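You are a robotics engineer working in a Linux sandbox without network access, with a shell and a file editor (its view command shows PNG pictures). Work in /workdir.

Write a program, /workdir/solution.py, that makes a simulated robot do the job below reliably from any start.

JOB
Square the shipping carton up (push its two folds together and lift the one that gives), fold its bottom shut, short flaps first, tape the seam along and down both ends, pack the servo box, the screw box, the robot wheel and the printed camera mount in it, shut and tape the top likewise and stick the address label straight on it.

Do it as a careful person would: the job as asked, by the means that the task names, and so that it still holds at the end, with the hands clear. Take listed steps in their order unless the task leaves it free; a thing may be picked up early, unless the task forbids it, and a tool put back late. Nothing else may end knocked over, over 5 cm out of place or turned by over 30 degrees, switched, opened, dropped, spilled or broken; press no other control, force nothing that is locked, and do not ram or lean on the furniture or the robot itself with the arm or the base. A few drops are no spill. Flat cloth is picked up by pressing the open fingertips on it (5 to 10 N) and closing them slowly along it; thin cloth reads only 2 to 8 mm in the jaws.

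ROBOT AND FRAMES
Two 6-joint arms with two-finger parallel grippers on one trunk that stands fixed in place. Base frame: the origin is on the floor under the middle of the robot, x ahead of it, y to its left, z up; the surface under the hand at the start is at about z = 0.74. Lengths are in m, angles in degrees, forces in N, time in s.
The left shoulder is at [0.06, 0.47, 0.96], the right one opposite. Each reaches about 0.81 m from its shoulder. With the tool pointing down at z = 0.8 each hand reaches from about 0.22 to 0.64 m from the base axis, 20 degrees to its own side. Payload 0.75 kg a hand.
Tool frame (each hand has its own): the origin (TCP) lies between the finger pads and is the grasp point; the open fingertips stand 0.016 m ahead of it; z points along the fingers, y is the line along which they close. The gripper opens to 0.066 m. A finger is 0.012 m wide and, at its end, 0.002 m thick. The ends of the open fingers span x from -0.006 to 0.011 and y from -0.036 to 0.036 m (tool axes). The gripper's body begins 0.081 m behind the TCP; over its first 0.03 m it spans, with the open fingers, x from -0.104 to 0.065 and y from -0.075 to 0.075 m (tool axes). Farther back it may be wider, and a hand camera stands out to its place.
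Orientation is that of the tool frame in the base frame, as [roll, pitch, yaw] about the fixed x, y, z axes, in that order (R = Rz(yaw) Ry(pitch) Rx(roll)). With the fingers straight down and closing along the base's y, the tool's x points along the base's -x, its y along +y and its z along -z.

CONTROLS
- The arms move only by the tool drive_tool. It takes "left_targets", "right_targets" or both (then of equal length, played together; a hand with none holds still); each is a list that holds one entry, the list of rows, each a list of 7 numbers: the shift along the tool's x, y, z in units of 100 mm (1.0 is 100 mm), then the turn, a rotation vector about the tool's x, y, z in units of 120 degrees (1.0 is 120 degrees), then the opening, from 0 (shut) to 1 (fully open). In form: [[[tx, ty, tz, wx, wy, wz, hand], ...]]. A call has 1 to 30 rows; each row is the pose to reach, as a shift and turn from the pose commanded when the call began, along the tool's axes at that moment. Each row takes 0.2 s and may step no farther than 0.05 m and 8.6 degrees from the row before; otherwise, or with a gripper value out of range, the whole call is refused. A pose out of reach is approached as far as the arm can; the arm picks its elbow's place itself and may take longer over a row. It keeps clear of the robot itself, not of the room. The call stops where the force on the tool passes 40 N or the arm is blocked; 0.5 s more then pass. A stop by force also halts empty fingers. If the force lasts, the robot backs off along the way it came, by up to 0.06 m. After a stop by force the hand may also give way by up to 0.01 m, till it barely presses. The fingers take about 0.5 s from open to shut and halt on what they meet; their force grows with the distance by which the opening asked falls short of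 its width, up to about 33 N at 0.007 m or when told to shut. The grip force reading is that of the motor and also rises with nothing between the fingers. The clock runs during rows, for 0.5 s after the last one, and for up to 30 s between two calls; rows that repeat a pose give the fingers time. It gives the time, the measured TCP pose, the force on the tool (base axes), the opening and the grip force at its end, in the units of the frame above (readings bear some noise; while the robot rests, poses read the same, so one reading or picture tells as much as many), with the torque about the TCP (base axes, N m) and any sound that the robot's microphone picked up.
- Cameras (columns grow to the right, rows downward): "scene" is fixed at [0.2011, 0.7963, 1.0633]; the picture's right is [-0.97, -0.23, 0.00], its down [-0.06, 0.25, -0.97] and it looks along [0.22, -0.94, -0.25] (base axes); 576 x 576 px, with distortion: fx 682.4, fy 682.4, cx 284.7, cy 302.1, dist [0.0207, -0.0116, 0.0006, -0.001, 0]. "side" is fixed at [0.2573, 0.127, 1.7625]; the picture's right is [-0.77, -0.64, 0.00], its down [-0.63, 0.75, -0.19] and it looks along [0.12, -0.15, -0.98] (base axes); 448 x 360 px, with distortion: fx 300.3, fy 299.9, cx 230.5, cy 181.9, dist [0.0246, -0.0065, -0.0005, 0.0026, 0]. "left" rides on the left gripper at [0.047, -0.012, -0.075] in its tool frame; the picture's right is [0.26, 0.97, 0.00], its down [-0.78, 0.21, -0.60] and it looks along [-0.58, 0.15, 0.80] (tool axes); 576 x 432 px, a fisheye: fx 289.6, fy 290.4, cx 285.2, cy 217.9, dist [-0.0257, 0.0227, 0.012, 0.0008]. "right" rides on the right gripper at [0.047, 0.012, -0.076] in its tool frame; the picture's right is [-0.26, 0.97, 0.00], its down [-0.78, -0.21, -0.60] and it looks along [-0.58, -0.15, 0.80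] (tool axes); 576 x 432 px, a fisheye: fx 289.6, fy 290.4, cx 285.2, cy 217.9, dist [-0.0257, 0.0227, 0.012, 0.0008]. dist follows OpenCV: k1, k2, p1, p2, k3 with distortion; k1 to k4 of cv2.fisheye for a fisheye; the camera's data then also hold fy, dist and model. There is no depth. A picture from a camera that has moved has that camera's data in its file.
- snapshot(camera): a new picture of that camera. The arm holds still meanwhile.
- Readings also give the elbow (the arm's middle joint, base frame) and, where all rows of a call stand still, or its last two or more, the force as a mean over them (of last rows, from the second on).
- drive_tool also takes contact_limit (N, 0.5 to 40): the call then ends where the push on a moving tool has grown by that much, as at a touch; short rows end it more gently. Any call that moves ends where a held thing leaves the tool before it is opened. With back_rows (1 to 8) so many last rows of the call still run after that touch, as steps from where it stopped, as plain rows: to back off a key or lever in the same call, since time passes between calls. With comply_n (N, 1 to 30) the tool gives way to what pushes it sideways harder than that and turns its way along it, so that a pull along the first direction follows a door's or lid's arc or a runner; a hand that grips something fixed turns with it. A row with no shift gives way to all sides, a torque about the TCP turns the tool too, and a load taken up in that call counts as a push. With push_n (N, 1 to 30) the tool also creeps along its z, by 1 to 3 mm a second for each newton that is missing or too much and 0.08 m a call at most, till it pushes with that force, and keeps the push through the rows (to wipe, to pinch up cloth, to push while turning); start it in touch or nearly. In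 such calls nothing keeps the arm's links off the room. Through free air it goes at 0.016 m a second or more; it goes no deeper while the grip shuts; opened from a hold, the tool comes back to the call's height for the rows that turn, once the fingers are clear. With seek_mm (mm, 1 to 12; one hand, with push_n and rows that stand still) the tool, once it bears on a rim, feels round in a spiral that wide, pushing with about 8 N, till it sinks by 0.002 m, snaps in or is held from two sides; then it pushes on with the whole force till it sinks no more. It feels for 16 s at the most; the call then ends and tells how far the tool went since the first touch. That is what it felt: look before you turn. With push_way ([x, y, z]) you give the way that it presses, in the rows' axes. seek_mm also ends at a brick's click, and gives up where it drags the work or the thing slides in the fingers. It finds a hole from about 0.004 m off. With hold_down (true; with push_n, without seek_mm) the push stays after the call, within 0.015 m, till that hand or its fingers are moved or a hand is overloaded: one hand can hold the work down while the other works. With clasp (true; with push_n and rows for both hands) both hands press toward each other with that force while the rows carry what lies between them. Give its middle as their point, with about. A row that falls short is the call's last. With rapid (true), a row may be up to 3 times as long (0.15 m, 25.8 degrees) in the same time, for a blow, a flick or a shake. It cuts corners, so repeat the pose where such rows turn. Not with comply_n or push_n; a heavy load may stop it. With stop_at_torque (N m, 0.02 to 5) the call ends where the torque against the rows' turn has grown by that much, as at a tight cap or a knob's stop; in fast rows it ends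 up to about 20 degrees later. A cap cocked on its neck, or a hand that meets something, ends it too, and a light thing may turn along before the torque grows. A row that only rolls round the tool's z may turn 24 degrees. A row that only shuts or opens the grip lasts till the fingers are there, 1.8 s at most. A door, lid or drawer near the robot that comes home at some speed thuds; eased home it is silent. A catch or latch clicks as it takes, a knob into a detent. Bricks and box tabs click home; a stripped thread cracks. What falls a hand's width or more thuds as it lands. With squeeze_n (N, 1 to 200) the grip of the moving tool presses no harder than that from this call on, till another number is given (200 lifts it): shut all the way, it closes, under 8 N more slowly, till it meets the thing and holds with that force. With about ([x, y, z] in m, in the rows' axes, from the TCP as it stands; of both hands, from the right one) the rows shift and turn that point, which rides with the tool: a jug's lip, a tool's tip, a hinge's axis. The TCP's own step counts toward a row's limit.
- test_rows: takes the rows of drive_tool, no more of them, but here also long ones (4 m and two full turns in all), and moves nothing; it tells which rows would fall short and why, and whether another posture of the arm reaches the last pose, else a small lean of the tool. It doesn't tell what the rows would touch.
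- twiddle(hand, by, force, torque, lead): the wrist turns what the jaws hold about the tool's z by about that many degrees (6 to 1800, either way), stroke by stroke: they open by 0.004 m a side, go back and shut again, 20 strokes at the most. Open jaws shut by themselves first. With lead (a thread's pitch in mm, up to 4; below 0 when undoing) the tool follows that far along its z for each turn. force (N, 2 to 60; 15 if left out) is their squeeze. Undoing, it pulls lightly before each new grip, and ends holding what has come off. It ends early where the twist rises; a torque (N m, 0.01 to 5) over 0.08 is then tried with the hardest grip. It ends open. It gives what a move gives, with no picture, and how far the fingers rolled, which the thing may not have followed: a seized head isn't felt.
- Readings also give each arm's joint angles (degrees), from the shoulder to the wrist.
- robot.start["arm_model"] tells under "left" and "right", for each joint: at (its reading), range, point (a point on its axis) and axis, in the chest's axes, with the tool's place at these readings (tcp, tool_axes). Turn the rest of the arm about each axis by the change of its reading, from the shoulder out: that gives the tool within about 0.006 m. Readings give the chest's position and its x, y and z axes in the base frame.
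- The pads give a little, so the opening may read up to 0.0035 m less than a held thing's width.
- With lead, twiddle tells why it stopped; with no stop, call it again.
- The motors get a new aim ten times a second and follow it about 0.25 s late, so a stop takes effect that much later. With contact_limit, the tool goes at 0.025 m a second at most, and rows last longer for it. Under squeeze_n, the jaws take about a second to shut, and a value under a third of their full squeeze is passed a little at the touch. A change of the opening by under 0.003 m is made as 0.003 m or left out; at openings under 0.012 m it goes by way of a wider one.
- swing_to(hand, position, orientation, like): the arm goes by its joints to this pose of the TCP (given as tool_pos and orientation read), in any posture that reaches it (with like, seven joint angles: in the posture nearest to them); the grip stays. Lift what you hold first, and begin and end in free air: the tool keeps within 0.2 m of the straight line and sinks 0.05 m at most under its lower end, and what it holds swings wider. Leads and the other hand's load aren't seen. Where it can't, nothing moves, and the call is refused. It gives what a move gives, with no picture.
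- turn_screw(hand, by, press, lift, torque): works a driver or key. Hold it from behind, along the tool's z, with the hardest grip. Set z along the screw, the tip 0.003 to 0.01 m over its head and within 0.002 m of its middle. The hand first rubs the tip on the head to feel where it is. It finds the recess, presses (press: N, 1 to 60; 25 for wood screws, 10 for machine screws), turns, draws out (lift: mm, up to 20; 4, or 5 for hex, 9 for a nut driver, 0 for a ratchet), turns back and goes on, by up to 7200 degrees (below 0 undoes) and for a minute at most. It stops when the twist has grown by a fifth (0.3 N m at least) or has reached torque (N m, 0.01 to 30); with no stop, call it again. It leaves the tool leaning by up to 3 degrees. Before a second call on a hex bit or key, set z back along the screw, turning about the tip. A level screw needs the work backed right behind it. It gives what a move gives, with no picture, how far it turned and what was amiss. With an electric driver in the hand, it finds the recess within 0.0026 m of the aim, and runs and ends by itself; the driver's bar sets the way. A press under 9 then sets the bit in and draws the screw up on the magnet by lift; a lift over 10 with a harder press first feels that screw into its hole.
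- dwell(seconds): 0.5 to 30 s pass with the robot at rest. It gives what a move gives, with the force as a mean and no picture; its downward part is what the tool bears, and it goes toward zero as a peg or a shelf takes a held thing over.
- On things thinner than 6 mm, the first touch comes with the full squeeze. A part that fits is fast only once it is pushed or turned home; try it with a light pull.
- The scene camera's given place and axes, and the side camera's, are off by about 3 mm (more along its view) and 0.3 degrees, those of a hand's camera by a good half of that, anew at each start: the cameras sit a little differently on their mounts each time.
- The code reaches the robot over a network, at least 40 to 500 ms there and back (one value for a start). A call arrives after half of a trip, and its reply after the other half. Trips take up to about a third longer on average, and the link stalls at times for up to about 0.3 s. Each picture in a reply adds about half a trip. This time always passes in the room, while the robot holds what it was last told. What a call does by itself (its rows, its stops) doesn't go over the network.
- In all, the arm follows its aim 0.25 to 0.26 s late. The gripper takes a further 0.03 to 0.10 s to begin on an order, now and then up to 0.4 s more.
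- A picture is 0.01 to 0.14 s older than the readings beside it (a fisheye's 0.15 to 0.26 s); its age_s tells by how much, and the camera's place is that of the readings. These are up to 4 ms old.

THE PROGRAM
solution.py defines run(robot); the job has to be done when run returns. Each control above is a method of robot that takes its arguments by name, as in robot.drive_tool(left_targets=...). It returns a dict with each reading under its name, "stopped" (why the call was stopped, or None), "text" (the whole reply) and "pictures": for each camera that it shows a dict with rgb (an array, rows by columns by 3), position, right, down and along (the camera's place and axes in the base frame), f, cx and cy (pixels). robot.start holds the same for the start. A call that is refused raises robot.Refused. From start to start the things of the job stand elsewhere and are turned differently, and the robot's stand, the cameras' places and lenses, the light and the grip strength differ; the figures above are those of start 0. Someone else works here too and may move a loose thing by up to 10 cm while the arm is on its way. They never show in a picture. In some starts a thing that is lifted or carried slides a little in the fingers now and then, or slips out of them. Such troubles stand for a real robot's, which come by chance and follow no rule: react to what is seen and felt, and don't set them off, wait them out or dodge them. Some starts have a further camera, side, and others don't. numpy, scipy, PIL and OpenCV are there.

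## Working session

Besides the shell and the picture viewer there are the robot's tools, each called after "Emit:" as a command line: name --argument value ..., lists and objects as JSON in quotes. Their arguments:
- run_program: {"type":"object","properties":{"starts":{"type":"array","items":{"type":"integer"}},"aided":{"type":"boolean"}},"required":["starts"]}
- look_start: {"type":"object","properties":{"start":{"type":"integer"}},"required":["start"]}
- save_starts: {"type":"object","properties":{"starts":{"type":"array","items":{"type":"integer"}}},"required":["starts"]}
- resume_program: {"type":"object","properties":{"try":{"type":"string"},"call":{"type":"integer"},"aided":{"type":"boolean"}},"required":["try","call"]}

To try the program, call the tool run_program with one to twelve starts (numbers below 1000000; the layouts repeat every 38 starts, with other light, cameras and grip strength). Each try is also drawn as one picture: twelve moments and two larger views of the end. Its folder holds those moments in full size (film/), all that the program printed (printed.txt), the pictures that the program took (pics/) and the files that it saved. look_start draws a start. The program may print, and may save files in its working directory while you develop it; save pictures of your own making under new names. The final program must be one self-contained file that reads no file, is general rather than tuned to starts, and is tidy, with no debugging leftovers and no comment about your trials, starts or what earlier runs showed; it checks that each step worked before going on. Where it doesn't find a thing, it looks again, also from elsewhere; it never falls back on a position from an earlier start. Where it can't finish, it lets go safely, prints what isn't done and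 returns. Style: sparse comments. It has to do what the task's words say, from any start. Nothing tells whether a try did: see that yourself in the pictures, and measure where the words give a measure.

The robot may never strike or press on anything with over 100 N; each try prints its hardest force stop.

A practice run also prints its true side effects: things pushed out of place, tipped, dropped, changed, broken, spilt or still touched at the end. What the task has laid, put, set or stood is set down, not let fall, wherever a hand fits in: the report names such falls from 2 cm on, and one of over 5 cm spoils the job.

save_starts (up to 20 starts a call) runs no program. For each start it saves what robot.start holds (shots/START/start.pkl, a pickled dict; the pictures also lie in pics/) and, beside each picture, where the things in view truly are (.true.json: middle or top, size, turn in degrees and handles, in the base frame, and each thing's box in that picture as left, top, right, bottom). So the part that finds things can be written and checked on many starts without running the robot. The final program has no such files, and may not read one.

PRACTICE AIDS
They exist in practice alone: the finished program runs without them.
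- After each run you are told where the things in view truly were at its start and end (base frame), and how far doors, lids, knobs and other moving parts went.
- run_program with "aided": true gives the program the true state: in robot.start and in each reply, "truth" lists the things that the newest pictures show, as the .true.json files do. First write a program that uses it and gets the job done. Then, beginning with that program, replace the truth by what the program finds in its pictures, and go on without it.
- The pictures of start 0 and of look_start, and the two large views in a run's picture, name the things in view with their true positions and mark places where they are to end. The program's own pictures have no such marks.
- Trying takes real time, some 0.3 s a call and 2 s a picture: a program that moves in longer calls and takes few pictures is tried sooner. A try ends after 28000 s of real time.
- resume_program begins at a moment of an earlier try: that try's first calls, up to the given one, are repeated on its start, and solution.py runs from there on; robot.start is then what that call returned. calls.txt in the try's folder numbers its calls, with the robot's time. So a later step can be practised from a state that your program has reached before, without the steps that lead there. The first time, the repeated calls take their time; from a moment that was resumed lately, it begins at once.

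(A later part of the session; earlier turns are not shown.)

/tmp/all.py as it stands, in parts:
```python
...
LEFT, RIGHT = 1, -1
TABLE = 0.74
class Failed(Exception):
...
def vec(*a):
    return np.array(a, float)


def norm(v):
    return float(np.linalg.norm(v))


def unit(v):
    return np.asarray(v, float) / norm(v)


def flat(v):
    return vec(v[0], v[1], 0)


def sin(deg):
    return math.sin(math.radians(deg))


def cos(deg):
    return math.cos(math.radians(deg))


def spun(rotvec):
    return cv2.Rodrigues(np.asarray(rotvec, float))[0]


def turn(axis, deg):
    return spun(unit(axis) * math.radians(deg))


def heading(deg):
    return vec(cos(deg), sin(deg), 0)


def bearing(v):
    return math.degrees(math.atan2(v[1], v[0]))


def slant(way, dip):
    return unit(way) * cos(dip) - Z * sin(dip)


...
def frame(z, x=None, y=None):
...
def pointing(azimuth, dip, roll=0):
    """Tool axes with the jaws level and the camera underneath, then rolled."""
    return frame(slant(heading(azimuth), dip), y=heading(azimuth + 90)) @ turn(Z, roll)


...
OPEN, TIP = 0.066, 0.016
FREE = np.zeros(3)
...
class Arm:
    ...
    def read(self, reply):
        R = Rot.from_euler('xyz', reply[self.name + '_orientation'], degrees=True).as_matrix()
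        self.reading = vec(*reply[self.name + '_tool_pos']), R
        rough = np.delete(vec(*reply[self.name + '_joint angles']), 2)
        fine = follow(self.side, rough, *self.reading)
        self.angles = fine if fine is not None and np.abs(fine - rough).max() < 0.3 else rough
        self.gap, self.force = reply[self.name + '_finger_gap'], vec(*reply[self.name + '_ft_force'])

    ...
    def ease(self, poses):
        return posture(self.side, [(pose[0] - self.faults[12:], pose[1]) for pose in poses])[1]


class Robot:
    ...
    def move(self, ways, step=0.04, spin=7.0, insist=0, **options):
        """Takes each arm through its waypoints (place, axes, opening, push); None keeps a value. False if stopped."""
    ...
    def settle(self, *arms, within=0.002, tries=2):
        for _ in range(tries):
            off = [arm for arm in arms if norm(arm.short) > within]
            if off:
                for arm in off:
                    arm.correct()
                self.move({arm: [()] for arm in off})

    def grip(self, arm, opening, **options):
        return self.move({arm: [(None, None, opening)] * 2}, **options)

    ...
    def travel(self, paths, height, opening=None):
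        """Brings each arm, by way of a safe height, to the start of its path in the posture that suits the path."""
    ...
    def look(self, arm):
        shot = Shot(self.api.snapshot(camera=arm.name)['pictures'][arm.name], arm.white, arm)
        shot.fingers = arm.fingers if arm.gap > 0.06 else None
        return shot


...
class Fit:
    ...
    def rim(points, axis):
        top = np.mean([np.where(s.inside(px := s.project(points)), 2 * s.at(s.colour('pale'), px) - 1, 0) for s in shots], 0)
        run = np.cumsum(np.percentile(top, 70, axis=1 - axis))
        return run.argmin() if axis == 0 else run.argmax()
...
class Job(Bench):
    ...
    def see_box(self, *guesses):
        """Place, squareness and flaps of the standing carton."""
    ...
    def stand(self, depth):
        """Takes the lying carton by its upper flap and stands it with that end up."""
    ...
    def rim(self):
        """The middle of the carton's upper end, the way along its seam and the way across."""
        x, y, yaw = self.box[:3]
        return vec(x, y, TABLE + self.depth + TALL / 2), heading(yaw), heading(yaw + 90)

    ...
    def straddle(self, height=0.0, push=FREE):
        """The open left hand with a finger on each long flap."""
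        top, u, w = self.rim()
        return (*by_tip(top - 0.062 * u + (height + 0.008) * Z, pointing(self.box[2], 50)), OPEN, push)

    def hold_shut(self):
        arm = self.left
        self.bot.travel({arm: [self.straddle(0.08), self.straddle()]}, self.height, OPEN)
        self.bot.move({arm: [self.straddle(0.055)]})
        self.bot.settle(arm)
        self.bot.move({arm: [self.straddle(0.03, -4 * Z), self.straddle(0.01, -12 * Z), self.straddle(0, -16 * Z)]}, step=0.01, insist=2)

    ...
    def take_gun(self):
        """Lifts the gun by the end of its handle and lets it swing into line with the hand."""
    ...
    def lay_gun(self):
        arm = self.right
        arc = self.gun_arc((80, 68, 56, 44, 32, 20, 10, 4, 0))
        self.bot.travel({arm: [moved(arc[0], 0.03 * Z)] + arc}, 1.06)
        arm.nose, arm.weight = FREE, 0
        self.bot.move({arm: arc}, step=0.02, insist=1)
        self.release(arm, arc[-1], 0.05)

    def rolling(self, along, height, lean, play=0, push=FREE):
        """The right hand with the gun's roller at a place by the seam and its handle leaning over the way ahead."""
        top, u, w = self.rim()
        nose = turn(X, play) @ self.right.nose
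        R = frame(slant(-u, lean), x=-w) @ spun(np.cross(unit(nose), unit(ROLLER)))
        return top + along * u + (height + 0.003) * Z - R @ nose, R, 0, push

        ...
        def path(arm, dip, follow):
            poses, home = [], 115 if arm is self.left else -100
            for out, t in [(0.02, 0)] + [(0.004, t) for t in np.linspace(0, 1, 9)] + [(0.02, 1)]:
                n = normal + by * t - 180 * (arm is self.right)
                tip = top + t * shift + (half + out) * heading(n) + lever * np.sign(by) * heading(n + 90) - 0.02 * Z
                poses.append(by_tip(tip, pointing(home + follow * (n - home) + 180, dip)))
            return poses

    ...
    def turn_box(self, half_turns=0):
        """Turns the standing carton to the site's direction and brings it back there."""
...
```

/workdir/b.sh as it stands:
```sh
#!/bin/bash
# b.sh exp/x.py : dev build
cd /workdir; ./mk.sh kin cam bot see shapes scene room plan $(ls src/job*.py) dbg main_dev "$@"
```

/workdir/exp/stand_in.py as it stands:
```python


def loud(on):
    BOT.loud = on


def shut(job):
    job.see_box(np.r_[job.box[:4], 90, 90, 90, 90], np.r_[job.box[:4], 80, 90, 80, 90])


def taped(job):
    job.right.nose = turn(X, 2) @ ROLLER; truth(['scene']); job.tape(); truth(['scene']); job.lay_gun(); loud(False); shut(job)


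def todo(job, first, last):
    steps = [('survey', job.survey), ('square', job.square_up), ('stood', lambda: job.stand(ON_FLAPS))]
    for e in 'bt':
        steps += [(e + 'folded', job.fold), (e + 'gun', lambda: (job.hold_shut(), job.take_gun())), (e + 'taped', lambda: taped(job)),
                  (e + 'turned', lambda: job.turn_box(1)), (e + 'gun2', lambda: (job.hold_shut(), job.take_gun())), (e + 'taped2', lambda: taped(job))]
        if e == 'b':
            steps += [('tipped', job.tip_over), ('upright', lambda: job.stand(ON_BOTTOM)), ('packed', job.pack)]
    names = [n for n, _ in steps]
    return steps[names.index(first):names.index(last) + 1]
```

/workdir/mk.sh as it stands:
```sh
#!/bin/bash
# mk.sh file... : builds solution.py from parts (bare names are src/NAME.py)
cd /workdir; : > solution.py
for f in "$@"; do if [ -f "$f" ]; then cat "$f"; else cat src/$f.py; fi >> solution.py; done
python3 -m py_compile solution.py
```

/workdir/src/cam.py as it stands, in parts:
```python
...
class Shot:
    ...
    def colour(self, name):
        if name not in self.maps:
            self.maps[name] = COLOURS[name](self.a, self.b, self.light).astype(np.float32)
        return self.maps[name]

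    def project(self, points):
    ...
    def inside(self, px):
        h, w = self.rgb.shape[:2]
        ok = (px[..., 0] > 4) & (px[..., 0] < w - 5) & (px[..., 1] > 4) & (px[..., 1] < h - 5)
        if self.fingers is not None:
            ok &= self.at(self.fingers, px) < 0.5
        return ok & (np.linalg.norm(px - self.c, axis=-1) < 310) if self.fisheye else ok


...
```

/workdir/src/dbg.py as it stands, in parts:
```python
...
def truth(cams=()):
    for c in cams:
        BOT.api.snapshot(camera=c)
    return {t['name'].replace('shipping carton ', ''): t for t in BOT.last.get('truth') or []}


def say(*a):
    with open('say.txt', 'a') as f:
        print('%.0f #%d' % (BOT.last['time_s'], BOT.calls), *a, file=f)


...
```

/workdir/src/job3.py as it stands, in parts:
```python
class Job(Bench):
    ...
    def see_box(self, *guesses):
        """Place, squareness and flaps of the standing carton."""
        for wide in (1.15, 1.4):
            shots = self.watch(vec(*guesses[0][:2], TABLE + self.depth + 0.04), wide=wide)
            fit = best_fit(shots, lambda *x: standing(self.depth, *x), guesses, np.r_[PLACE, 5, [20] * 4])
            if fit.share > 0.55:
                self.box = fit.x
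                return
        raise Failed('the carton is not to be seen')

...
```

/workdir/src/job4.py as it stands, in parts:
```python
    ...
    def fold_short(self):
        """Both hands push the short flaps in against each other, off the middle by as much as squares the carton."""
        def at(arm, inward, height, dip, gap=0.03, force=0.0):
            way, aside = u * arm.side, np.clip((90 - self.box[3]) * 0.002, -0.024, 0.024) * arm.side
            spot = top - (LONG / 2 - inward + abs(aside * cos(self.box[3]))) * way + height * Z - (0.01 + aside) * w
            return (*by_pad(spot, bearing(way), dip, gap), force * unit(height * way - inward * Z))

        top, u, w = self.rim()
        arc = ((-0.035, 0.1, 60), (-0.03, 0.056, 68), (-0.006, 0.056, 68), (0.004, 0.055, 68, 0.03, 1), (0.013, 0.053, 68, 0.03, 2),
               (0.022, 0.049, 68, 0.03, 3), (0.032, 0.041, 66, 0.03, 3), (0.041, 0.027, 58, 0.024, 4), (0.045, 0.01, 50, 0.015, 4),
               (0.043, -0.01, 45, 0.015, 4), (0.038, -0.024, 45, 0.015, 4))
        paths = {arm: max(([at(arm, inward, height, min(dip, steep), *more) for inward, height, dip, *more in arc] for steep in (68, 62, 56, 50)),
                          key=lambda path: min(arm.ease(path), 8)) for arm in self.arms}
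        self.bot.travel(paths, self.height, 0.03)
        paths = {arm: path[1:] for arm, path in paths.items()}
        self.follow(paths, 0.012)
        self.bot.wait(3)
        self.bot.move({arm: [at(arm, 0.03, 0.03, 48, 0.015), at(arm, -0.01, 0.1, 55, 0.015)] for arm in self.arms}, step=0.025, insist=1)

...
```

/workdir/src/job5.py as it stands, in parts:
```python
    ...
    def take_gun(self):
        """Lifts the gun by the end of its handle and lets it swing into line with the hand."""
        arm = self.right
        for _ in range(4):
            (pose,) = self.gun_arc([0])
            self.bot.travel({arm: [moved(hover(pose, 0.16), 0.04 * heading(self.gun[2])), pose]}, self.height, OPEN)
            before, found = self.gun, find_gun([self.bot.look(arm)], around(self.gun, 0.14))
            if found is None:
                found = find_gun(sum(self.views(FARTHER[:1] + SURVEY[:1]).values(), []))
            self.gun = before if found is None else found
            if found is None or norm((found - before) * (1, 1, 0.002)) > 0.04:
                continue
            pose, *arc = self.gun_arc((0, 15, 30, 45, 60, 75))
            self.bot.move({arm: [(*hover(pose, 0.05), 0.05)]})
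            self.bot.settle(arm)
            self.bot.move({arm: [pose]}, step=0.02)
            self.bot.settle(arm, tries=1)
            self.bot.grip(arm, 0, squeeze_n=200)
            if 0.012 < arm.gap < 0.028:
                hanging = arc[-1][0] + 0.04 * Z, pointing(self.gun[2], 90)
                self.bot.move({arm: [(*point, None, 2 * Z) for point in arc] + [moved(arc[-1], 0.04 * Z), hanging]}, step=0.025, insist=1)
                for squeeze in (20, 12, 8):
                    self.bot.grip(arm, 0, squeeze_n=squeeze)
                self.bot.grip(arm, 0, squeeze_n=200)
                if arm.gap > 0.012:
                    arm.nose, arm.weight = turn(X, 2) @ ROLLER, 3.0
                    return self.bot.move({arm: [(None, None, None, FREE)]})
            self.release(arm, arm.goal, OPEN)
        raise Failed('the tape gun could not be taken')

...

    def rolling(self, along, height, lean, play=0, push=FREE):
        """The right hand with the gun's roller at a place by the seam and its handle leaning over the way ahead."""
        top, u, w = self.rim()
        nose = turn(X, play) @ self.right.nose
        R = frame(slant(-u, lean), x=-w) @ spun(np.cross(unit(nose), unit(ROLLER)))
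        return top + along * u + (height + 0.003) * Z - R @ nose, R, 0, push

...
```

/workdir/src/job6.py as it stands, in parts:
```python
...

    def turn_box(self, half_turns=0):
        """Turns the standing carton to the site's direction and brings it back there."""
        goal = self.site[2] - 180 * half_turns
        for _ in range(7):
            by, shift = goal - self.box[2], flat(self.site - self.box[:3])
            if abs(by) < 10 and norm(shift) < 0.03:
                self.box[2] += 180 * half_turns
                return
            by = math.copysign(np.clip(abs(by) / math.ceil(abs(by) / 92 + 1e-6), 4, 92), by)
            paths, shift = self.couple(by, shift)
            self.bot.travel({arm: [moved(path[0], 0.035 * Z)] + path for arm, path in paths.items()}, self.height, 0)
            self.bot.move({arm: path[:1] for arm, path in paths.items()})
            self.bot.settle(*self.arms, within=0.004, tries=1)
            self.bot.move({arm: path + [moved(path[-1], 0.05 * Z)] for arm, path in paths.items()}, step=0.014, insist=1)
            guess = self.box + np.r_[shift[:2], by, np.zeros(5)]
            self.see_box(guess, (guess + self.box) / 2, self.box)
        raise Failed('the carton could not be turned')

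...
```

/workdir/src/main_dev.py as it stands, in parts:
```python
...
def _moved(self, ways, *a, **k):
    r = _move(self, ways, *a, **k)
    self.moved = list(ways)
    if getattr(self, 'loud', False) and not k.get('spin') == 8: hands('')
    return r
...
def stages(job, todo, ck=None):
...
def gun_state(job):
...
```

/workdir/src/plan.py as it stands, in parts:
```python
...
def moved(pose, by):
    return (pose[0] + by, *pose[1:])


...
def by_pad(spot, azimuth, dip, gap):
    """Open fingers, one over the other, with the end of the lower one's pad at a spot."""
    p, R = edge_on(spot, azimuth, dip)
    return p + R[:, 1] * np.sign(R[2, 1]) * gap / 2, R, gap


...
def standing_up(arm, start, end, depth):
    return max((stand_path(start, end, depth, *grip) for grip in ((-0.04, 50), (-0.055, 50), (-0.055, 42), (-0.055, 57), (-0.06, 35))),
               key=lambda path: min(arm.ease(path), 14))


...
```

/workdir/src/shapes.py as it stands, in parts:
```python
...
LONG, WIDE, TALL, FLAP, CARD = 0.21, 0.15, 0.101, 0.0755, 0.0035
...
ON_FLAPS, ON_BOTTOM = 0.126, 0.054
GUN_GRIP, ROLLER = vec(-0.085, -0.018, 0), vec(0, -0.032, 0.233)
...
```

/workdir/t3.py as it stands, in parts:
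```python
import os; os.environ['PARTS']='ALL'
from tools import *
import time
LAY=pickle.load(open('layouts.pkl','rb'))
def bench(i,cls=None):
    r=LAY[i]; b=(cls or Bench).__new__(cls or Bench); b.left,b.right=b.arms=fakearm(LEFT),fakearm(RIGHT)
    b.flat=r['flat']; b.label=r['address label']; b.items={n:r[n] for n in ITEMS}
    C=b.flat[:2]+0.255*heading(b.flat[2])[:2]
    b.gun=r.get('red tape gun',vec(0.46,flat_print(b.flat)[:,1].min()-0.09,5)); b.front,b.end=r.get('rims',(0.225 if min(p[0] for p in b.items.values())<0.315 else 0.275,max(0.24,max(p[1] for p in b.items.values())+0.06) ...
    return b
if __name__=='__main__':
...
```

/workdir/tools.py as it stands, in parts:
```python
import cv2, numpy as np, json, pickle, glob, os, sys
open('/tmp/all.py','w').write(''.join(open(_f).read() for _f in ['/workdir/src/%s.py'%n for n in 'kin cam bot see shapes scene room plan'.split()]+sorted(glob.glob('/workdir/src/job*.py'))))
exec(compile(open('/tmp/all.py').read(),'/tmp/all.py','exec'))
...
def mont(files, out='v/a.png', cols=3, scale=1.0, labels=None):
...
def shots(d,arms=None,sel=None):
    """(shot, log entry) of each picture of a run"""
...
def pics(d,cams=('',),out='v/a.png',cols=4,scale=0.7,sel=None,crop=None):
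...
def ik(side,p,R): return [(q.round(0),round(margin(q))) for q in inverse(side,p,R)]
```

```bash
cd /workdir && cat runs/061_start1/say.txt | cut -c1-150
```

```text
248 #146  n -25,-30,233/-28,-29,232 ro -8,3,35 phi 57/-2 r -3,7,1 F -9,-8,-8 g22 (297,-99,867 -99) bbf=89 btf=2 fbf=90 lbf=90 lw=87 rbf=90 
249 #147  n -27,-33,232/-28,-29,232 ro -8,6,35 phi 57/-1 r -5,5,0 F -3,-10,-3 g22 (299,-98,868 -99) bbf=89 btf=3 fbf=90 lbf=90 lw=87 rbf=90 
250 #148  n -25,-35,232/-28,-29,232 ro -6,4,35 phi 58/-2 r -5,5,0 F -4,-11,-6 g22 (299,-97,868 -99) bbf=90 btf=3 fbf=90 lbf=90 lw=87 rbf=90 
251 #150  n -28,-35,232/-27,-31,232 ro -10,3,23 phi 57/-1 r -2,3,-2 F 8,-4,4 g22 (300,-96,869 -99) bbf=90 btf=4 fbf=90 lbf=90 lw=87 rbf=90 
252 #151  n -28,-36,232/-27,-31,232 ro -9,1,20 phi 57/-1 r -2,1,0 F -6,-13,-5 g22 
253 #153  n -30,-37,232/-27,-31,232 ro -18,-5,11 phi 55/-1 r 4,-8,-2 F 9,0,6 g22 (298,-96,866 -99) bbf=90 btf=2 fbf=90 lbf=90 lw=87 rbf=90 rip
254 #154  n -39,-12,232/-27,-31,232 ro -17,-4,11 phi 51/2 r 9,-14,-5 F 6,5,6 g23 
256 #156  n -38,-9,232/-27,-31,232 ro -4,4,11 phi 48/1 r 7,-14,-4 F 7,3,6 g23 rip
257 #158  n -40,-8,232/-35,-31,232 ro 15,1,12 phi 48/0 r 5,-12,-4 F 6,2,3 g23 rip
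258 #160  n -39,-7,232/-35,-31,232 ro 35,-1,12 phi 48/-0 r 5,-13,-3 F 7,4,4 g23 rip
260 #162  n -40,-9,232/-35,-31,232 ro 57,3,10 phi 45/1 r 4,-12,-3 F 7,2,3 g23 rip
262 #164  n -39,-7,233/-36,-31,232 ro 75,5,11 phi 36/0 r 0,-10,-3 F 5,0,4 g23 rip
264 #166  n -41,-6,233/-35,-31,232 ro 92,6,10 phi 24/1 r -1,-7,-4 F 1,0,5 g23 rip
265 #168  n -39,-6,234/-35,-31,232 ro 103,6,10 phi 14/1 r -3,-6,-4 F 1,2,6 g23 
267 #170  n -42,-32,233/-36,-31,232 ro 113,4,10 phi 6/-2 r -2,-3,0 F 1,-1,-1 g22 
268 #171  n -42,-33,233/-36,-31,232 ro 136,1,3 phi 6/-1 r -1,-3,1 F -4,4,-2 g22 
269 #172  n -39,-35,232/-36,-31,232 ro 139,-2,-8 phi 5/-2 r -1,-3,2 F -2,3,-2 g22 
270 #173  n -41,-38,231/-36,-31,232 ro 126,-2,-11 phi 6/-1 r 1,-4,2 F 3,-10,-9 g22 rip
271 #174  n -41,-41,230/-36,-31,232 ro 126,2,-25 phi 6/-2 r 1,-1,2 F -2,-8,0 g22 rip
272 #175  n -42,-47,229/-36,-31,232 ro 125,2,-45 phi 8/-2 r 1,-2,2 F 0,-8,0 g22 
273 #176  n -44,-52,227/-36,-31,232 ro 125,3,-65 phi 9/-2 r 2,-2,2 F -3,-7,0 g23 
274 #177  n -43,-54,227/-36,-31,232 ro 125,4,-81 phi 10/-2 r 0,-2,2 F -5,-5,0 g23 
275 #178  n -44,-55,226/-36,-31,232 ro 126,6,-93 phi 11/-2 r -1,0,2 F -4,-8,1 g23 
276 #179  n -43,-54,227/-36,-31,232 ro 147,2,-81 phi 11/-2 r -1,-3,2 F 0,1,-10 g23 
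278 #180  n -41,-52,225/-36,-31,232 ro 172,5,-54 phi 59/-0 r -1,0,4 F 2,0,-8 g23 
279 #181  n -42,-53,224/-36,-31,232 ro 170,6,-49 phi 59/-0 r -1,-1,-1 F 1,0,-9 g23 
280 #182  n -42,-52,224/-36,-31,232 ro 151,4,-49 phi 60/-0 r 1,0,0 F -6,0,-7 g23 
281 #183  n -40,-53,225/-36,-31,232 ro 143,0,-50 phi 60/-1 r 2,-2,-1 F -5,0,-7 g23 
282 #184  n -42,-53,224/-36,-31,232 ro 138,-1,-49 phi 60/-1 r 3,-5,-1 F -7,-1,-7 g23 
283 #185  n -42,-53,224/-36,-31,232 ro 134,-1,-48 phi 60/-0 r 4,-6,-2 F -5,-1,-7 g23 
284 #186  n -41,-54,224/-36,-31,232 ro 131,-1,-48 phi 60/-0 r 3,-7,-2 F -6,-1,-6 g23 
285 #187  n -41,-53,225/-36,-31,232 ro 129,-3,-47 phi 59/-1 r 4,-6,-3 F -6,-3,-7 g23 snap
286 #188  n -41,-51,224/-36,-31,232 ro 202,2,-36 phi 61/-1 r 1,0,-1 F 2,1,-9 g23 (297,-96,866 -99) bbf=90 btf=2 fbf=90 lbf=90 lw=87 rbf=90 
288 #189  n -41,-52,225/-36,-31,232 ro 202,3,-36 phi 61/-1 l -1,-2,2 F 0,-2,-5 g66 (296,-96,866 -99) bbf=90 fbf=90 lbf=90 lw=87 rbf=90 
288 #189 tape (296,-96,866 -99) bbf=90 fbf=90 lbf=90 lw=87 rbf=90
295 #192   r 0,-1,-1 F -1,0,3 g22 
296 #193   r 0,-1,0 F 0,0,5 g22 
298 #194   r 0,-2,0 F 1,1,3 g50 
299 #195   r -1,-2,-3 F 1,0,-7 g50 
299 #195 lay_gun (296,-96,866 -99) bbf=90 fbf=90 lbf=90 lw=87 rbf=90
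302 #198 fit 371,-115,-100,88,87,90,89,96 share 0.77 (296,-96,866 -99) bbf=90 fbf=90 lbf=90 lw=87 rbf=90
302 #198 MARK btaped
317 #204 fit 376,-127,-178,86,93,86,83,88 share 0.81 (378,-46,866 -178) bbf=90 fbf=90 lbf=90 lw=87 rbf=90
332 #210 fit 358,-131,-256,87,91,82,89,85 share 0.80 (436,-111,866 104) bbf=90 fbf=90 lbf=90 lw=87 rbf=90
332 #210 MARK bturned
337 #213 hold_shut (437,-113,866 104) bbf=90 fbf=90 lbf=90 rbf=90
354 #224 take_gun (437,-113,866 104) bbf=90 fbf=90 lbf=90 rbf=90
354 #224 MARK bgun2
377 #252 FAILED Failed('the right hand cannot reach [ 0.44 -0.48  1.  ]')
```

```bash
cd /workdir && cat > t8.py <<'E'
from t3 import *
b=bench(1,Job)
round=lambda x:int(max(x,-99))
for depth in (ON_FLAPS,ON_BOTTOM):
 for xy in ((0.33,-0.14),(0.37,-0.12),(0.37,-0.17)):
  for nx in (-0.04,-0.02,0,0.02):
    out=[]
    for yaw in (-70,-76,-82,-90,-100,-108):
        b.box=np.r_[xy,yaw,90,90,90,90,90]; b.depth=depth; b.right.nose=vec(nx,-0.035,0.232)
        P=[b.rolling(*k) for k in ((0.02,0.07,55),(-0.024,0.04,55),(0,0.012,45,-9),(0.098,0.012,12,-9),(0.13,0,3),(0.12,-0.064,3),(0.14,-0.042,52),(0.17,-0.03,54))]
        out.append('%3d/%3d'%(round(b.right.ease(P)),round(b.left.ease([b.straddle(0.08),b.straddle()]))))
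    print(depth,xy,'%5.2f'%nx,*out)
b.box=np.r_[0.36,-0.13,-76,90,90,90,90,90]; b.depth=ON_FLAPS; b.right.nose=vec(-0.04,-0.035,0.232)
for k in ((0.02,0.07,55),(0,0.012,45,-9),(0.13,0,3),(0.12,-0.064,3),(0.14,-0.042,52),(0.17,-0.03,54)): print(ik(RIGHT,*b.rolling(*k)[:2]))
pics('runs/061_start1',('scene',),sel=[-1],cols=1,scale=1.6,crop=(200,230,520,500))
E
python3 t8.py
```

```text
0.126 (0.33, -0.14) -0.04  -4/ 23   0/ 25   4/ 29   9/ 36  15/ 34  -4/ 29
0.126 (0.33, -0.14) -0.02  -1/ 23   3/ 25   7/ 29  12/ 36  17/ 34  -4/ 29
0.126 (0.33, -0.14)  0.00   2/ 23   6/ 25  10/ 29  15/ 36  14/ 34  -4/ 29
0.126 (0.33, -0.14)  0.02   6/ 23   9/ 25  13/ 29  17/ 36   4/ 34  -4/ 29
0.126 (0.37, -0.12) -0.04  -5/ 24   0/ 27   5/ 32  11/ 37  17/ 32  12/ 26
0.126 (0.37, -0.12) -0.02  -1/ 24   4/ 27   8/ 32  14/ 37  19/ 32   3/ 26
0.126 (0.37, -0.12)  0.00   3/ 24   7/ 27  12/ 32  17/ 37  21/ 32  -4/ 26
0.126 (0.37, -0.12)  0.02   6/ 24  11/ 27  15/ 32  19/ 37  23/ 32  -4/ 26
0.126 (0.37, -0.17) -0.04 -11/ 30  -5/ 32   0/ 32   5/ 28  12/ 14  12/-99
0.126 (0.37, -0.17) -0.02  -6/ 30  -1/ 32   3/ 32   8/ 28  14/ 14   3/-99
0.126 (0.37, -0.17)  0.00  -2/ 30   2/ 32   6/ 32  11/ 28  16/ 14  -4/-99
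0.126 (0.37, -0.17)  0.02   1/ 30   5/ 32   9/ 32  14/ 28  19/ 14  -4/-99
0.054 (0.33, -0.14) -0.04   0/ 13   4/ 15  10/ 20  16/ 27  24/ 29 -11/ 24
0.054 (0.33, -0.14) -0.02   2/ 13   8/ 15  13/ 20  19/ 27  23/ 29 -20/ 24
0.054 (0.33, -0.14)  0.00   6/ 13  11/ 15  16/ 20  21/ 27  13/ 29 -30/ 24
0.054 (0.33, -0.14)  0.02   9/ 13  14/ 15  18/ 20  23/ 27   3/ 29 -39/ 24
0.054 (0.37, -0.12) -0.04  -2/ 14   4/ 18   9/ 23  16/ 31  24/ 27  10/ 22
0.054 (0.37, -0.12) -0.02   1/ 14   7/ 18  13/ 23  19/ 31  25/ 27   1/ 22
0.054 (0.37, -0.12)  0.00   4/ 14  11/ 18  16/ 23  21/ 31  24/ 27  -7/ 22
0.054 (0.37, -0.12)  0.02   6/ 14  13/ 18  18/ 23  22/ 31  21/ 27 -15/ 22
0.054 (0.37, -0.17) -0.04  -8/ 20  -1/ 23   4/ 26  11/ 24  19/ 18  10/ 11
0.054 (0.37, -0.17) -0.02  -3/ 20   2/ 23   8/ 26  14/ 24  21/ 18   1/ 11
0.054 (0.37, -0.17)  0.00   0/ 20   6/ 23  11/ 26  17/ 24  24/ 18  -7/ 11
0.054 (0.37, -0.17)  0.02   3/ 20   9/ 23  14/ 26  19/ 24  25/ 18 -15/ 11
[(array([ 16.,  15.,  50.,  41., 118.,  19.]), 8), (array([  16.,   15.,   50., -139., -118., -161.]), -13)]
[(array([ 13.,   9.,  74.,  38., 105.,   4.]), 21), (array([  13.,    9.,   74., -142., -105., -176.]), -1)]
[(array([-23.,  45.,  78.,  59., 126., -42.]), 0), (array([ -23.,   45.,   78., -121., -126.,  138.]), -21)]
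[(array([-22.,  51.,  79.,  55., 121., -49.]), 5), (array([ -22.,   51.,   79., -125., -121.,  131.]), -16)]
[(array([ -3.,  13.,  78.,  35., 110., -13.]), 16), (array([  -3.,   13.,   78., -145., -110.,  167.]), -5)]
[(array([ -5.,  14.,  72.,  33., 114., -13.]), 12), (array([  -5.,   14.,   72., -147., -114.,  167.]), -9)]
runs/061_start1 1
```

View /workdir/v/a.png

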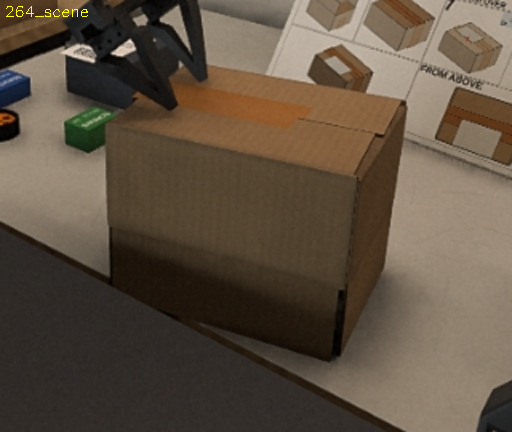

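```bash
cd /workdir && cat > t9.py <<'E'
from t3 import *
d='runs/061_start1'; S=shots(d); print([(i,os.path.basename(s.file)[:-4],j['n']) for i,(s,j) in enumerate(S)][10:22])
sel=[s for s,j in S if j['n'] in (197,198,209,210)]
mont([s.rgb[...,::-1].copy() for s in sel]+[(255*s.colour('tape')).astype(np.uint8)[...,None].repeat(3,2) for s in sel],cols=4,scale=0.7)
b=bench(1,Job); round=lambda x:int(max(x,-99))
for front in (0.225,0.275):
 for y in (-0.1,-0.14,-0.18):
  out=[]
  for yaw in (-82,-90,-100):
    b.site=vec(front+0.1,y,-82); b.box=np.r_[b.site[:2],yaw,90,90,90,90,90]; b.depth=ON_FLAPS; top,u,w=b.rim()
    at=lambda arm,spot:by_pad(spot-0.108*u*arm.side,bearing(u*arm.side),55,OPEN)
    corner = top - 0.06 * w - 0.016 * Z
    edge = flat(top) + (front + 0.025 + 0.105 * abs(u[0]) - top[0]) / w[0] * w + TABLE * Z
    reach = math.hypot(0.138, corner[2] - TABLE)
    spots=[corner+0.04*Z,corner]+[edge + reach * (sin(a) * w + cos(a) * Z) for a in (0,26,50)]
    tube=np.r_[(edge + ON_FLAPS * w)[:2],yaw,90]
    out.append(([round(a.ease([at(a,s) for s in spots])) for a in b.arms],round(b.left.ease(standing_up(b.left,tube,b.site,ON_BOTTOM)))))
  print(front,y,out)
E
python3 t9.py
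```

```text
[(10, '201_left', 167), (11, '203_left', 169), (12, '226_scene', 190), (13, '233_left', 197), (14, '234_right', 198), (15, '240_left', 203), (16, '241_right', 204), (17, '247_left', 209), (18, '248_right', 210), (19, '253_right', 215), (20, '264_scene', 225), (21, '266_left', 227)]
0.225 -0.1 [([26, 34], 16), ([31, 30], 15), ([22, 26], 19)]
0.225 -0.14 [([29, 30], 16), ([28, 25], 16), ([11, 22], 14)]
0.225 -0.18 [([25, 27], 16), ([19, 22], 16), ([-99, 18], 16)]
0.275 -0.1 [([30, 39], 16), ([26, 38], 19), ([-99, 30], 15)]
0.275 -0.14 [([24, 39], 16), ([18, 34], 16), ([-99, 29], 18)]
0.275 -0.18 [([14, 36], 12), ([-99, 31], 12), ([-99, 26], 12)]
```

View /workdir/v/a.png

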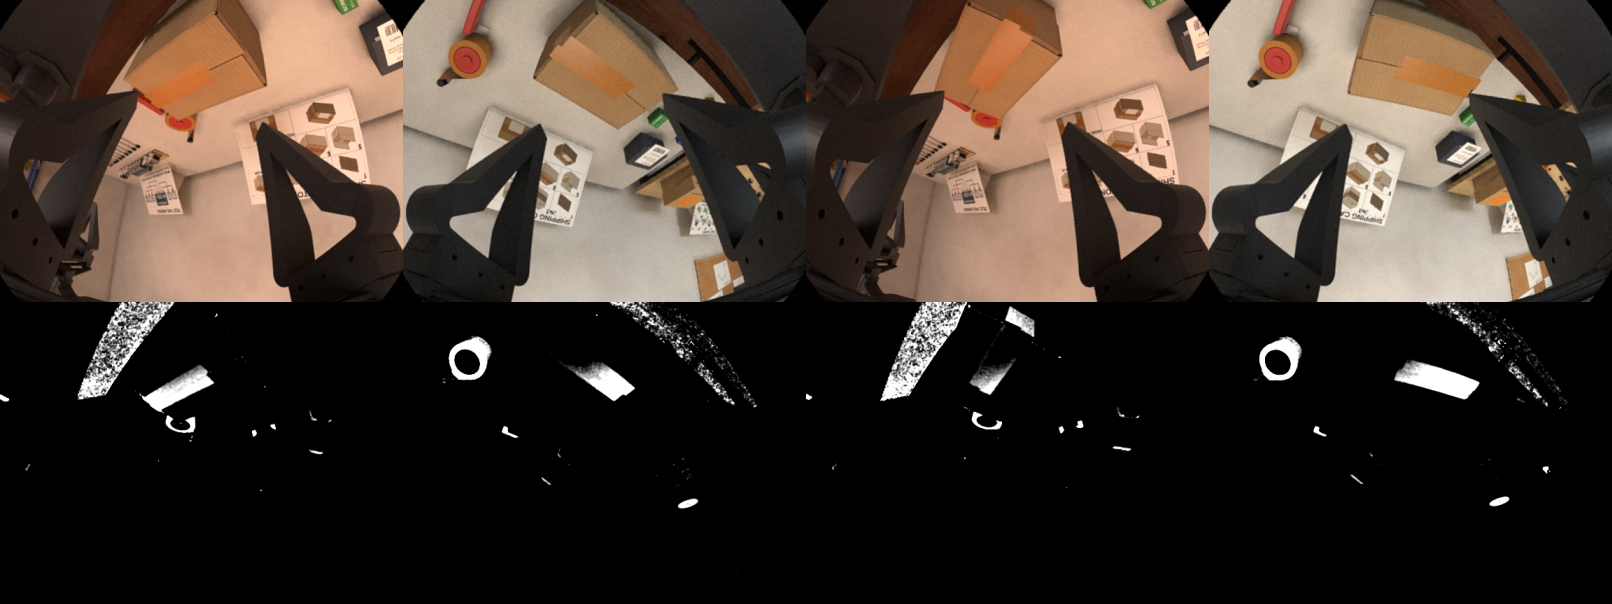

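```bash
cd /workdir && cat >> tools.py <<'E'
def unroll(s,box,depth,pitch=0.001):
    top=vec(box[0],box[1],TABLE+depth+TALL/2+0.003); u,w=heading(box[2]),heading(box[2]+90)
    k=np.arange(-0.2,0.2,pitch); a=np.arange(-0.07,0.07,pitch)
    line=top+np.clip(k,-0.1085,0.1085)[:,None]*u-np.maximum(np.abs(k)-0.1085,0)[:,None]*Z
    n=np.where(np.abs(k)[:,None]>0.1085,np.sign(k)[:,None]*u,Z)
    P=line[None]+a[:,None,None]*w; px=s.project(P); v=s.eye-line; face=(v*n).sum(1)/np.linalg.norm(v,axis=1)>0.1
    im=s.at(s.rgb,px)[...,::-1]*(face&s.inside(px))[...,None]
    g=(np.clip(s.at(s.a-s.b,px)/1.2,0,1)*255*face).astype(np.uint8)[...,None].repeat(3,2)
    return im.astype(np.uint8),g
E
python3 - <<'E'
from tools import *
S=shots('runs/061_start1'); ims=[]
for s,j in S:
    if j['n'] in (197,198): ims+=unroll(s,(0.371,-0.115,-100),ON_FLAPS)
    if j['n'] in (209,210): ims+=unroll(s,(0.358,-0.131,-76),ON_FLAPS)
mont(ims,cols=2,scale=1.5)
E
```

```text
(no output)
```

View /workdir/v/a.png

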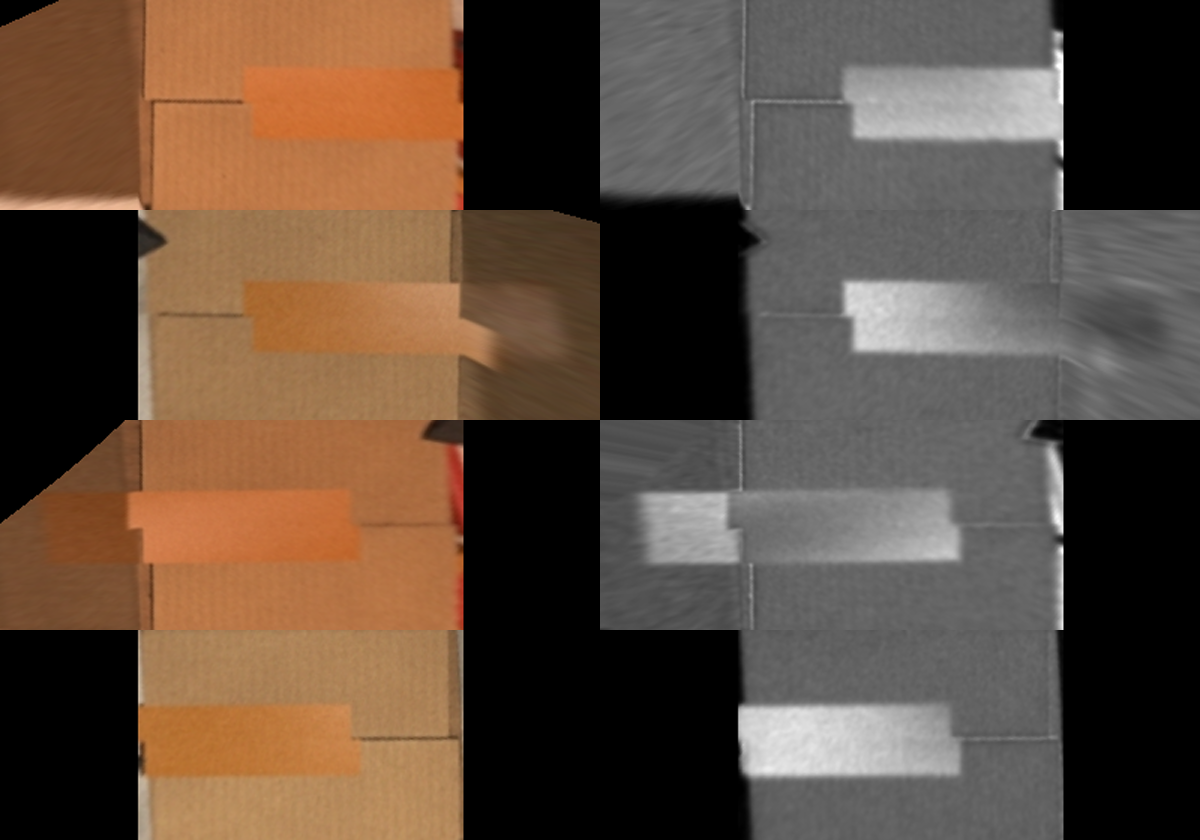

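```bash
cd /workdir && cat > ed.py <<'E'
def sub(f,a,b):
    f=f if '/' in f else 'src/%s.py'%f
    s=open(f).read(); assert s.count(a)==1,(f,a,s.count(a)); open(f,'w').write(s.replace(a,b))
def cut(f,a,b,new):
    f=f if '/' in f else 'src/%s.py'%f
    s=open(f).read(); i=s.index(a); j=s.index(b,i) if b else len(s); open(f,'w').write(s[:i]+new+s[j:])
E
python3 - <<'E'
from ed import *
sub('job5',"arm.nose, arm.weight = turn(X, 2) @ ROLLER, 3.0","arm.nose, arm.weight = ROLLER, 3.0")
cut('job5',"    def rolling(",None,'''    def rolling(self, along, height, lean, play=0.0, push=FREE):
        """The right hand with the gun's roller at a place by the seam; play is how far its nose has yielded upwards in the grip."""
        top, u, w = self.rim()
        nose = self.right.nose + play * Y
        R = frame(slant(-u, lean), x=-w) @ spun(np.cross(unit(nose), unit(ROLLER)))
        return top + along * u + (height + 0.003) * Z - R @ nose, R, 0, push

    def see_roller(self, along=None):
        """Finds with the left camera how far the gun has swung aside; along is where its roller bears on the seam."""
        arm, (top, u, w), shot = self.right, self.rim(), self.bot.look(self.left)
        p, R = arm.pose
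        centre = p + R @ arm.nose
        if along is not None:
            centre = top + along * u + 0.015 * Z + (centre - top) @ w * w
        up, k = unit(np.cross(centre - shot.eye, w)), np.arange(-90, 91) / 1000
        tape = shot.at(shot.colour('tape'), shot.project(centre + k[:, None, None] * w + k[95:125, None] * up))
        bands = np.convolve(tape.mean(1), np.ones(55), 'same') / 48
        if bands.max() > 0.4:
            arm.nose = arm.nose + X * k[bands > bands.max() - 0.02].mean() / (R[:, 0] @ w)
        return bands.max() > 0.4

    def tape(self):
        """Tapes from the middle of the seam to its right end and down the wall, and cuts."""
        def roll(*where, step=0.012):
            self.bot.move({self.left: [self.straddle(0, hold)], arm: [moved(self.rolling(*where), aside * w)]}, step=step, insist=1)
            heard.append(self.bot.heard)

        def steer():
            return np.clip(aside + 0.7 * (arm.short @ w - aside), -0.02, 0.02)

        arm, (top, u, w), hold, aside, heard = self.right, self.rim(), -16 * Z, 0.0, []
        self.bot.travel({arm: [self.rolling(0.02, 0.07, 55), self.rolling(0, 0, 45, 0.034), self.rolling(0.122, -0.04, 4)]}, 1.15)
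        for height in (0.04, 0.026):
            if not self.see_roller():
                raise Failed('the tape gun is not to be seen')
            roll(-0.024, height, 55, step=0.03)
            self.bot.settle(arm)
        self.see_roller()
        roll(-0.024, 0.012, 53)
        for along, lean in ((-0.024, 47), (-0.008, 45), (0.01, 45), (0.03, 45), (0.05, 42), (0.07, 34), (0.086, 22), (0.098, 12)):
            roll(along, 0.012, lean, 0.034, 1.5 * u - 4.5 * Z)
            self.see_roller(along)
            aside = steer()
        hold = hold + 4 * u
        roll(0.108, 0.012, 5, 0, 2 * u)
        roll(0.128, 0.01, 4, 0, 2 * u)
        aside = steer()
        roll(0.128 + max(0, arm.short @ u), 0, 3)
        wall = 0.12
        for height in (0, -0.012, -0.024, -0.035, -0.044):
            roll(wall, height, 3, 0, -6.5 * u)
            wall, aside = np.clip(wall - arm.short @ u, 0.106, 0.13), steer()
        aside = 0.0
        roll(0.138, -0.045, 8, -0.02)
        roll(0.14, -0.038, 50, -0.02, step=0.03)
        self.bot.settle(arm)
        for out, lean, force in ((0.008, 51, 0), (0.002, 52, 4), (0, 53, 6), (0, 56, 6), (-0.003, 52, 8), (-0.003, 48, 8), (-0.005, 55, 9), (-0.005, 60, 9)):
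            roll(wall + out, -0.038, lean, -0.02, -force * u)
            if 'snap' in heard[-1]:
                break
        roll(0.16, -0.025, 54, -0.02, step=0.02)
        self.bot.move({self.left: [self.straddle(), self.straddle(0.08)]}, step=0.02, insist=1)

    def see_tape(self):
        """Whether the left and the right half of the seam are taped, each with its tail down the wall."""
        shots = self.see_box(np.r_[self.box[:4], 90, 90, 90, 90], np.r_[self.box[:4], 53, 90, 53, 90])
        top, u, w = self.rim()
        self.bot.travel({arm: [(top - 0.09 * way - 0.17 * slant(way, 38), pointing(bearing(way), 52))]
                         for arm, way in ((self.left, u), (self.right, -u))}, self.height, OPEN)
        shots += [self.bot.look(arm) for arm in self.arms]
        return [min(self.box[4::2]) > 72 and least_tape(shots, top + 0.003 * Z, end * u, w) > 0.12 for end in (-1, 1)]

    def seal(self):
        """Tapes one half of the seam, turns the carton round and tapes the other."""
        left = right = False
        for _ in range(5):
            self.turn_box(-93, right)
            self.hold_shut()
            self.take_gun()
            self.tape()
            self.lay_gun()
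            left, right = self.see_tape()
            if left and right:
                return
        raise Failed('the seam could not be taped')
''')
sub('job3',"""                self.box = fit.x
                return
""","""                self.box = fit.x
                return shots
""")
s=open('src/scene.py').read()+'''

def least_tape(shots, top, way, across):
    """By how much the worst stretch of half a seam and its tail is more orange than the card beside it, in its best view."""
    stretches = [(top + k * way, way, Z) for k in (0.01, 0.03, 0.05, 0.07, 0.09)] + [(top + 0.1085 * way - k * Z, Z, way) for k in (0.02, 0.04)]
    contrasts = []
    for middle, along, normal in stretches:
        points = middle + vec(-0.046, -0.038, -0.014, -0.008, 0.008, 0.014, 0.038, 0.046)[:, None, None] * across + np.linspace(-0.006, 0.006, 5)[:, None] * along
        views = [shot.at(shot.a - shot.b, px).mean(1) for shot in shots
                 if shot.inside(px := shot.project(points)).all() and unit(shot.eye - middle) @ normal > 0.2]
        contrasts.append(max((np.median(view[2:6]) - np.median(view[[0, 1, 6, 7]]) for view in views), default=0))
    return min(contrasts)
'''
open('src/scene.py','w').write(s)
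cut('job6',"    def turn_box(","            paths, shift = self.couple",'''    def turn_box(self, yaw, about=False):
        """Turns the standing carton to a direction, or by half a turn more, and brings it back to the site."""
        for _ in range(7):
            by, shift = yaw - 180 * about - self.box[2], flat(self.site - self.box[:3])
            if abs(by) < 7 and norm(shift) < 0.03:
                self.box[2] += 180 * about
                return
            by = math.copysign(abs(by) / math.ceil(abs(by) / 95 + 1e-6) + 3, by)
''')
sub('job6',"        top, u, w = self.rim()\n        corner =","        self.turn_box(-83)\n        top, u, w = self.rim()\n        corner =")
cut('exp/stand_in.py',"def shut(job)","    names =",'''def todo(job, first, last):
    steps = [('survey', job.survey), ('square', job.square_up), ('stood', lambda: job.stand(ON_FLAPS)), ('folded', job.fold), ('sealed', job.seal),
             ('tipped', job.tip_over), ('upright', lambda: job.stand(ON_BOTTOM)), ('packed', job.pack), ('folded2', job.fold), ('sealed2', job.seal)]
''')
s=open('src/main_dev.py').read()+'''_least = least_tape
def least_tape(*a):
    r = _least(*a); say('least_tape %.2f' % r); return r
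_tape = Job.tape
def _taping(self):
    truth(['scene']); r = _tape(self); truth(['scene']); return r
Job.tape = _taping
_see_roller = Job.see_roller
def _sr(self, *a):
    r = _see_roller(self, *a)
    if not r: say('NO ROLLER', a)
    truth(['scene'] * 0)
    return r
Job.see_roller = _sr
'''
open('src/main_dev.py','w').write(s)
sub('dbg',"    if getattr(self, 'loud', False) and","    if self.heard.strip() and not self.loud: say(self.heard.strip()[7:], gun_state(JOB))\n    if getattr(self, 'loud', False) and") if False else None
sub('main_dev',"    if getattr(self, 'loud', False) and","    if self.heard.strip() and not self.loud: say('~', self.heard.strip()[7:], gun_state(JOB).split('ro')[-1])\n    if getattr(self, 'loud', False) and")
E
cat > exp/r1.py <<'E'


def run(robot):
    job = Job(robot)
    stages(job, todo(job, 'survey', 'sealed2'))
E
cat > s.sh <<'E'
#!/bin/bash
# s.sh RUN START [from-mark] : compact say.txt
f=/workdir/runs/$(printf %03d $1)_start$2/say.txt
if [ -n "$3" ]; then sed -n "/MARK $3\$/,\$p" $f; else cat $f; fi | sed 's/share //; s/ lbf=90//; s/ rbf=90//; s/ bbf=90//; s/ fbf=90//' | awk '{ if ($3=="~") {$1="";$2="";$3=""; printf "%s;", $0; t=1} else {if (t) print ""; t=0; print} }' | tr -s ' ' | cut -c1-${W:-260}
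E
chmod +x s.sh; ./b.sh exp/stand_in.py exp/r1.py
```

```text
(no output)
```

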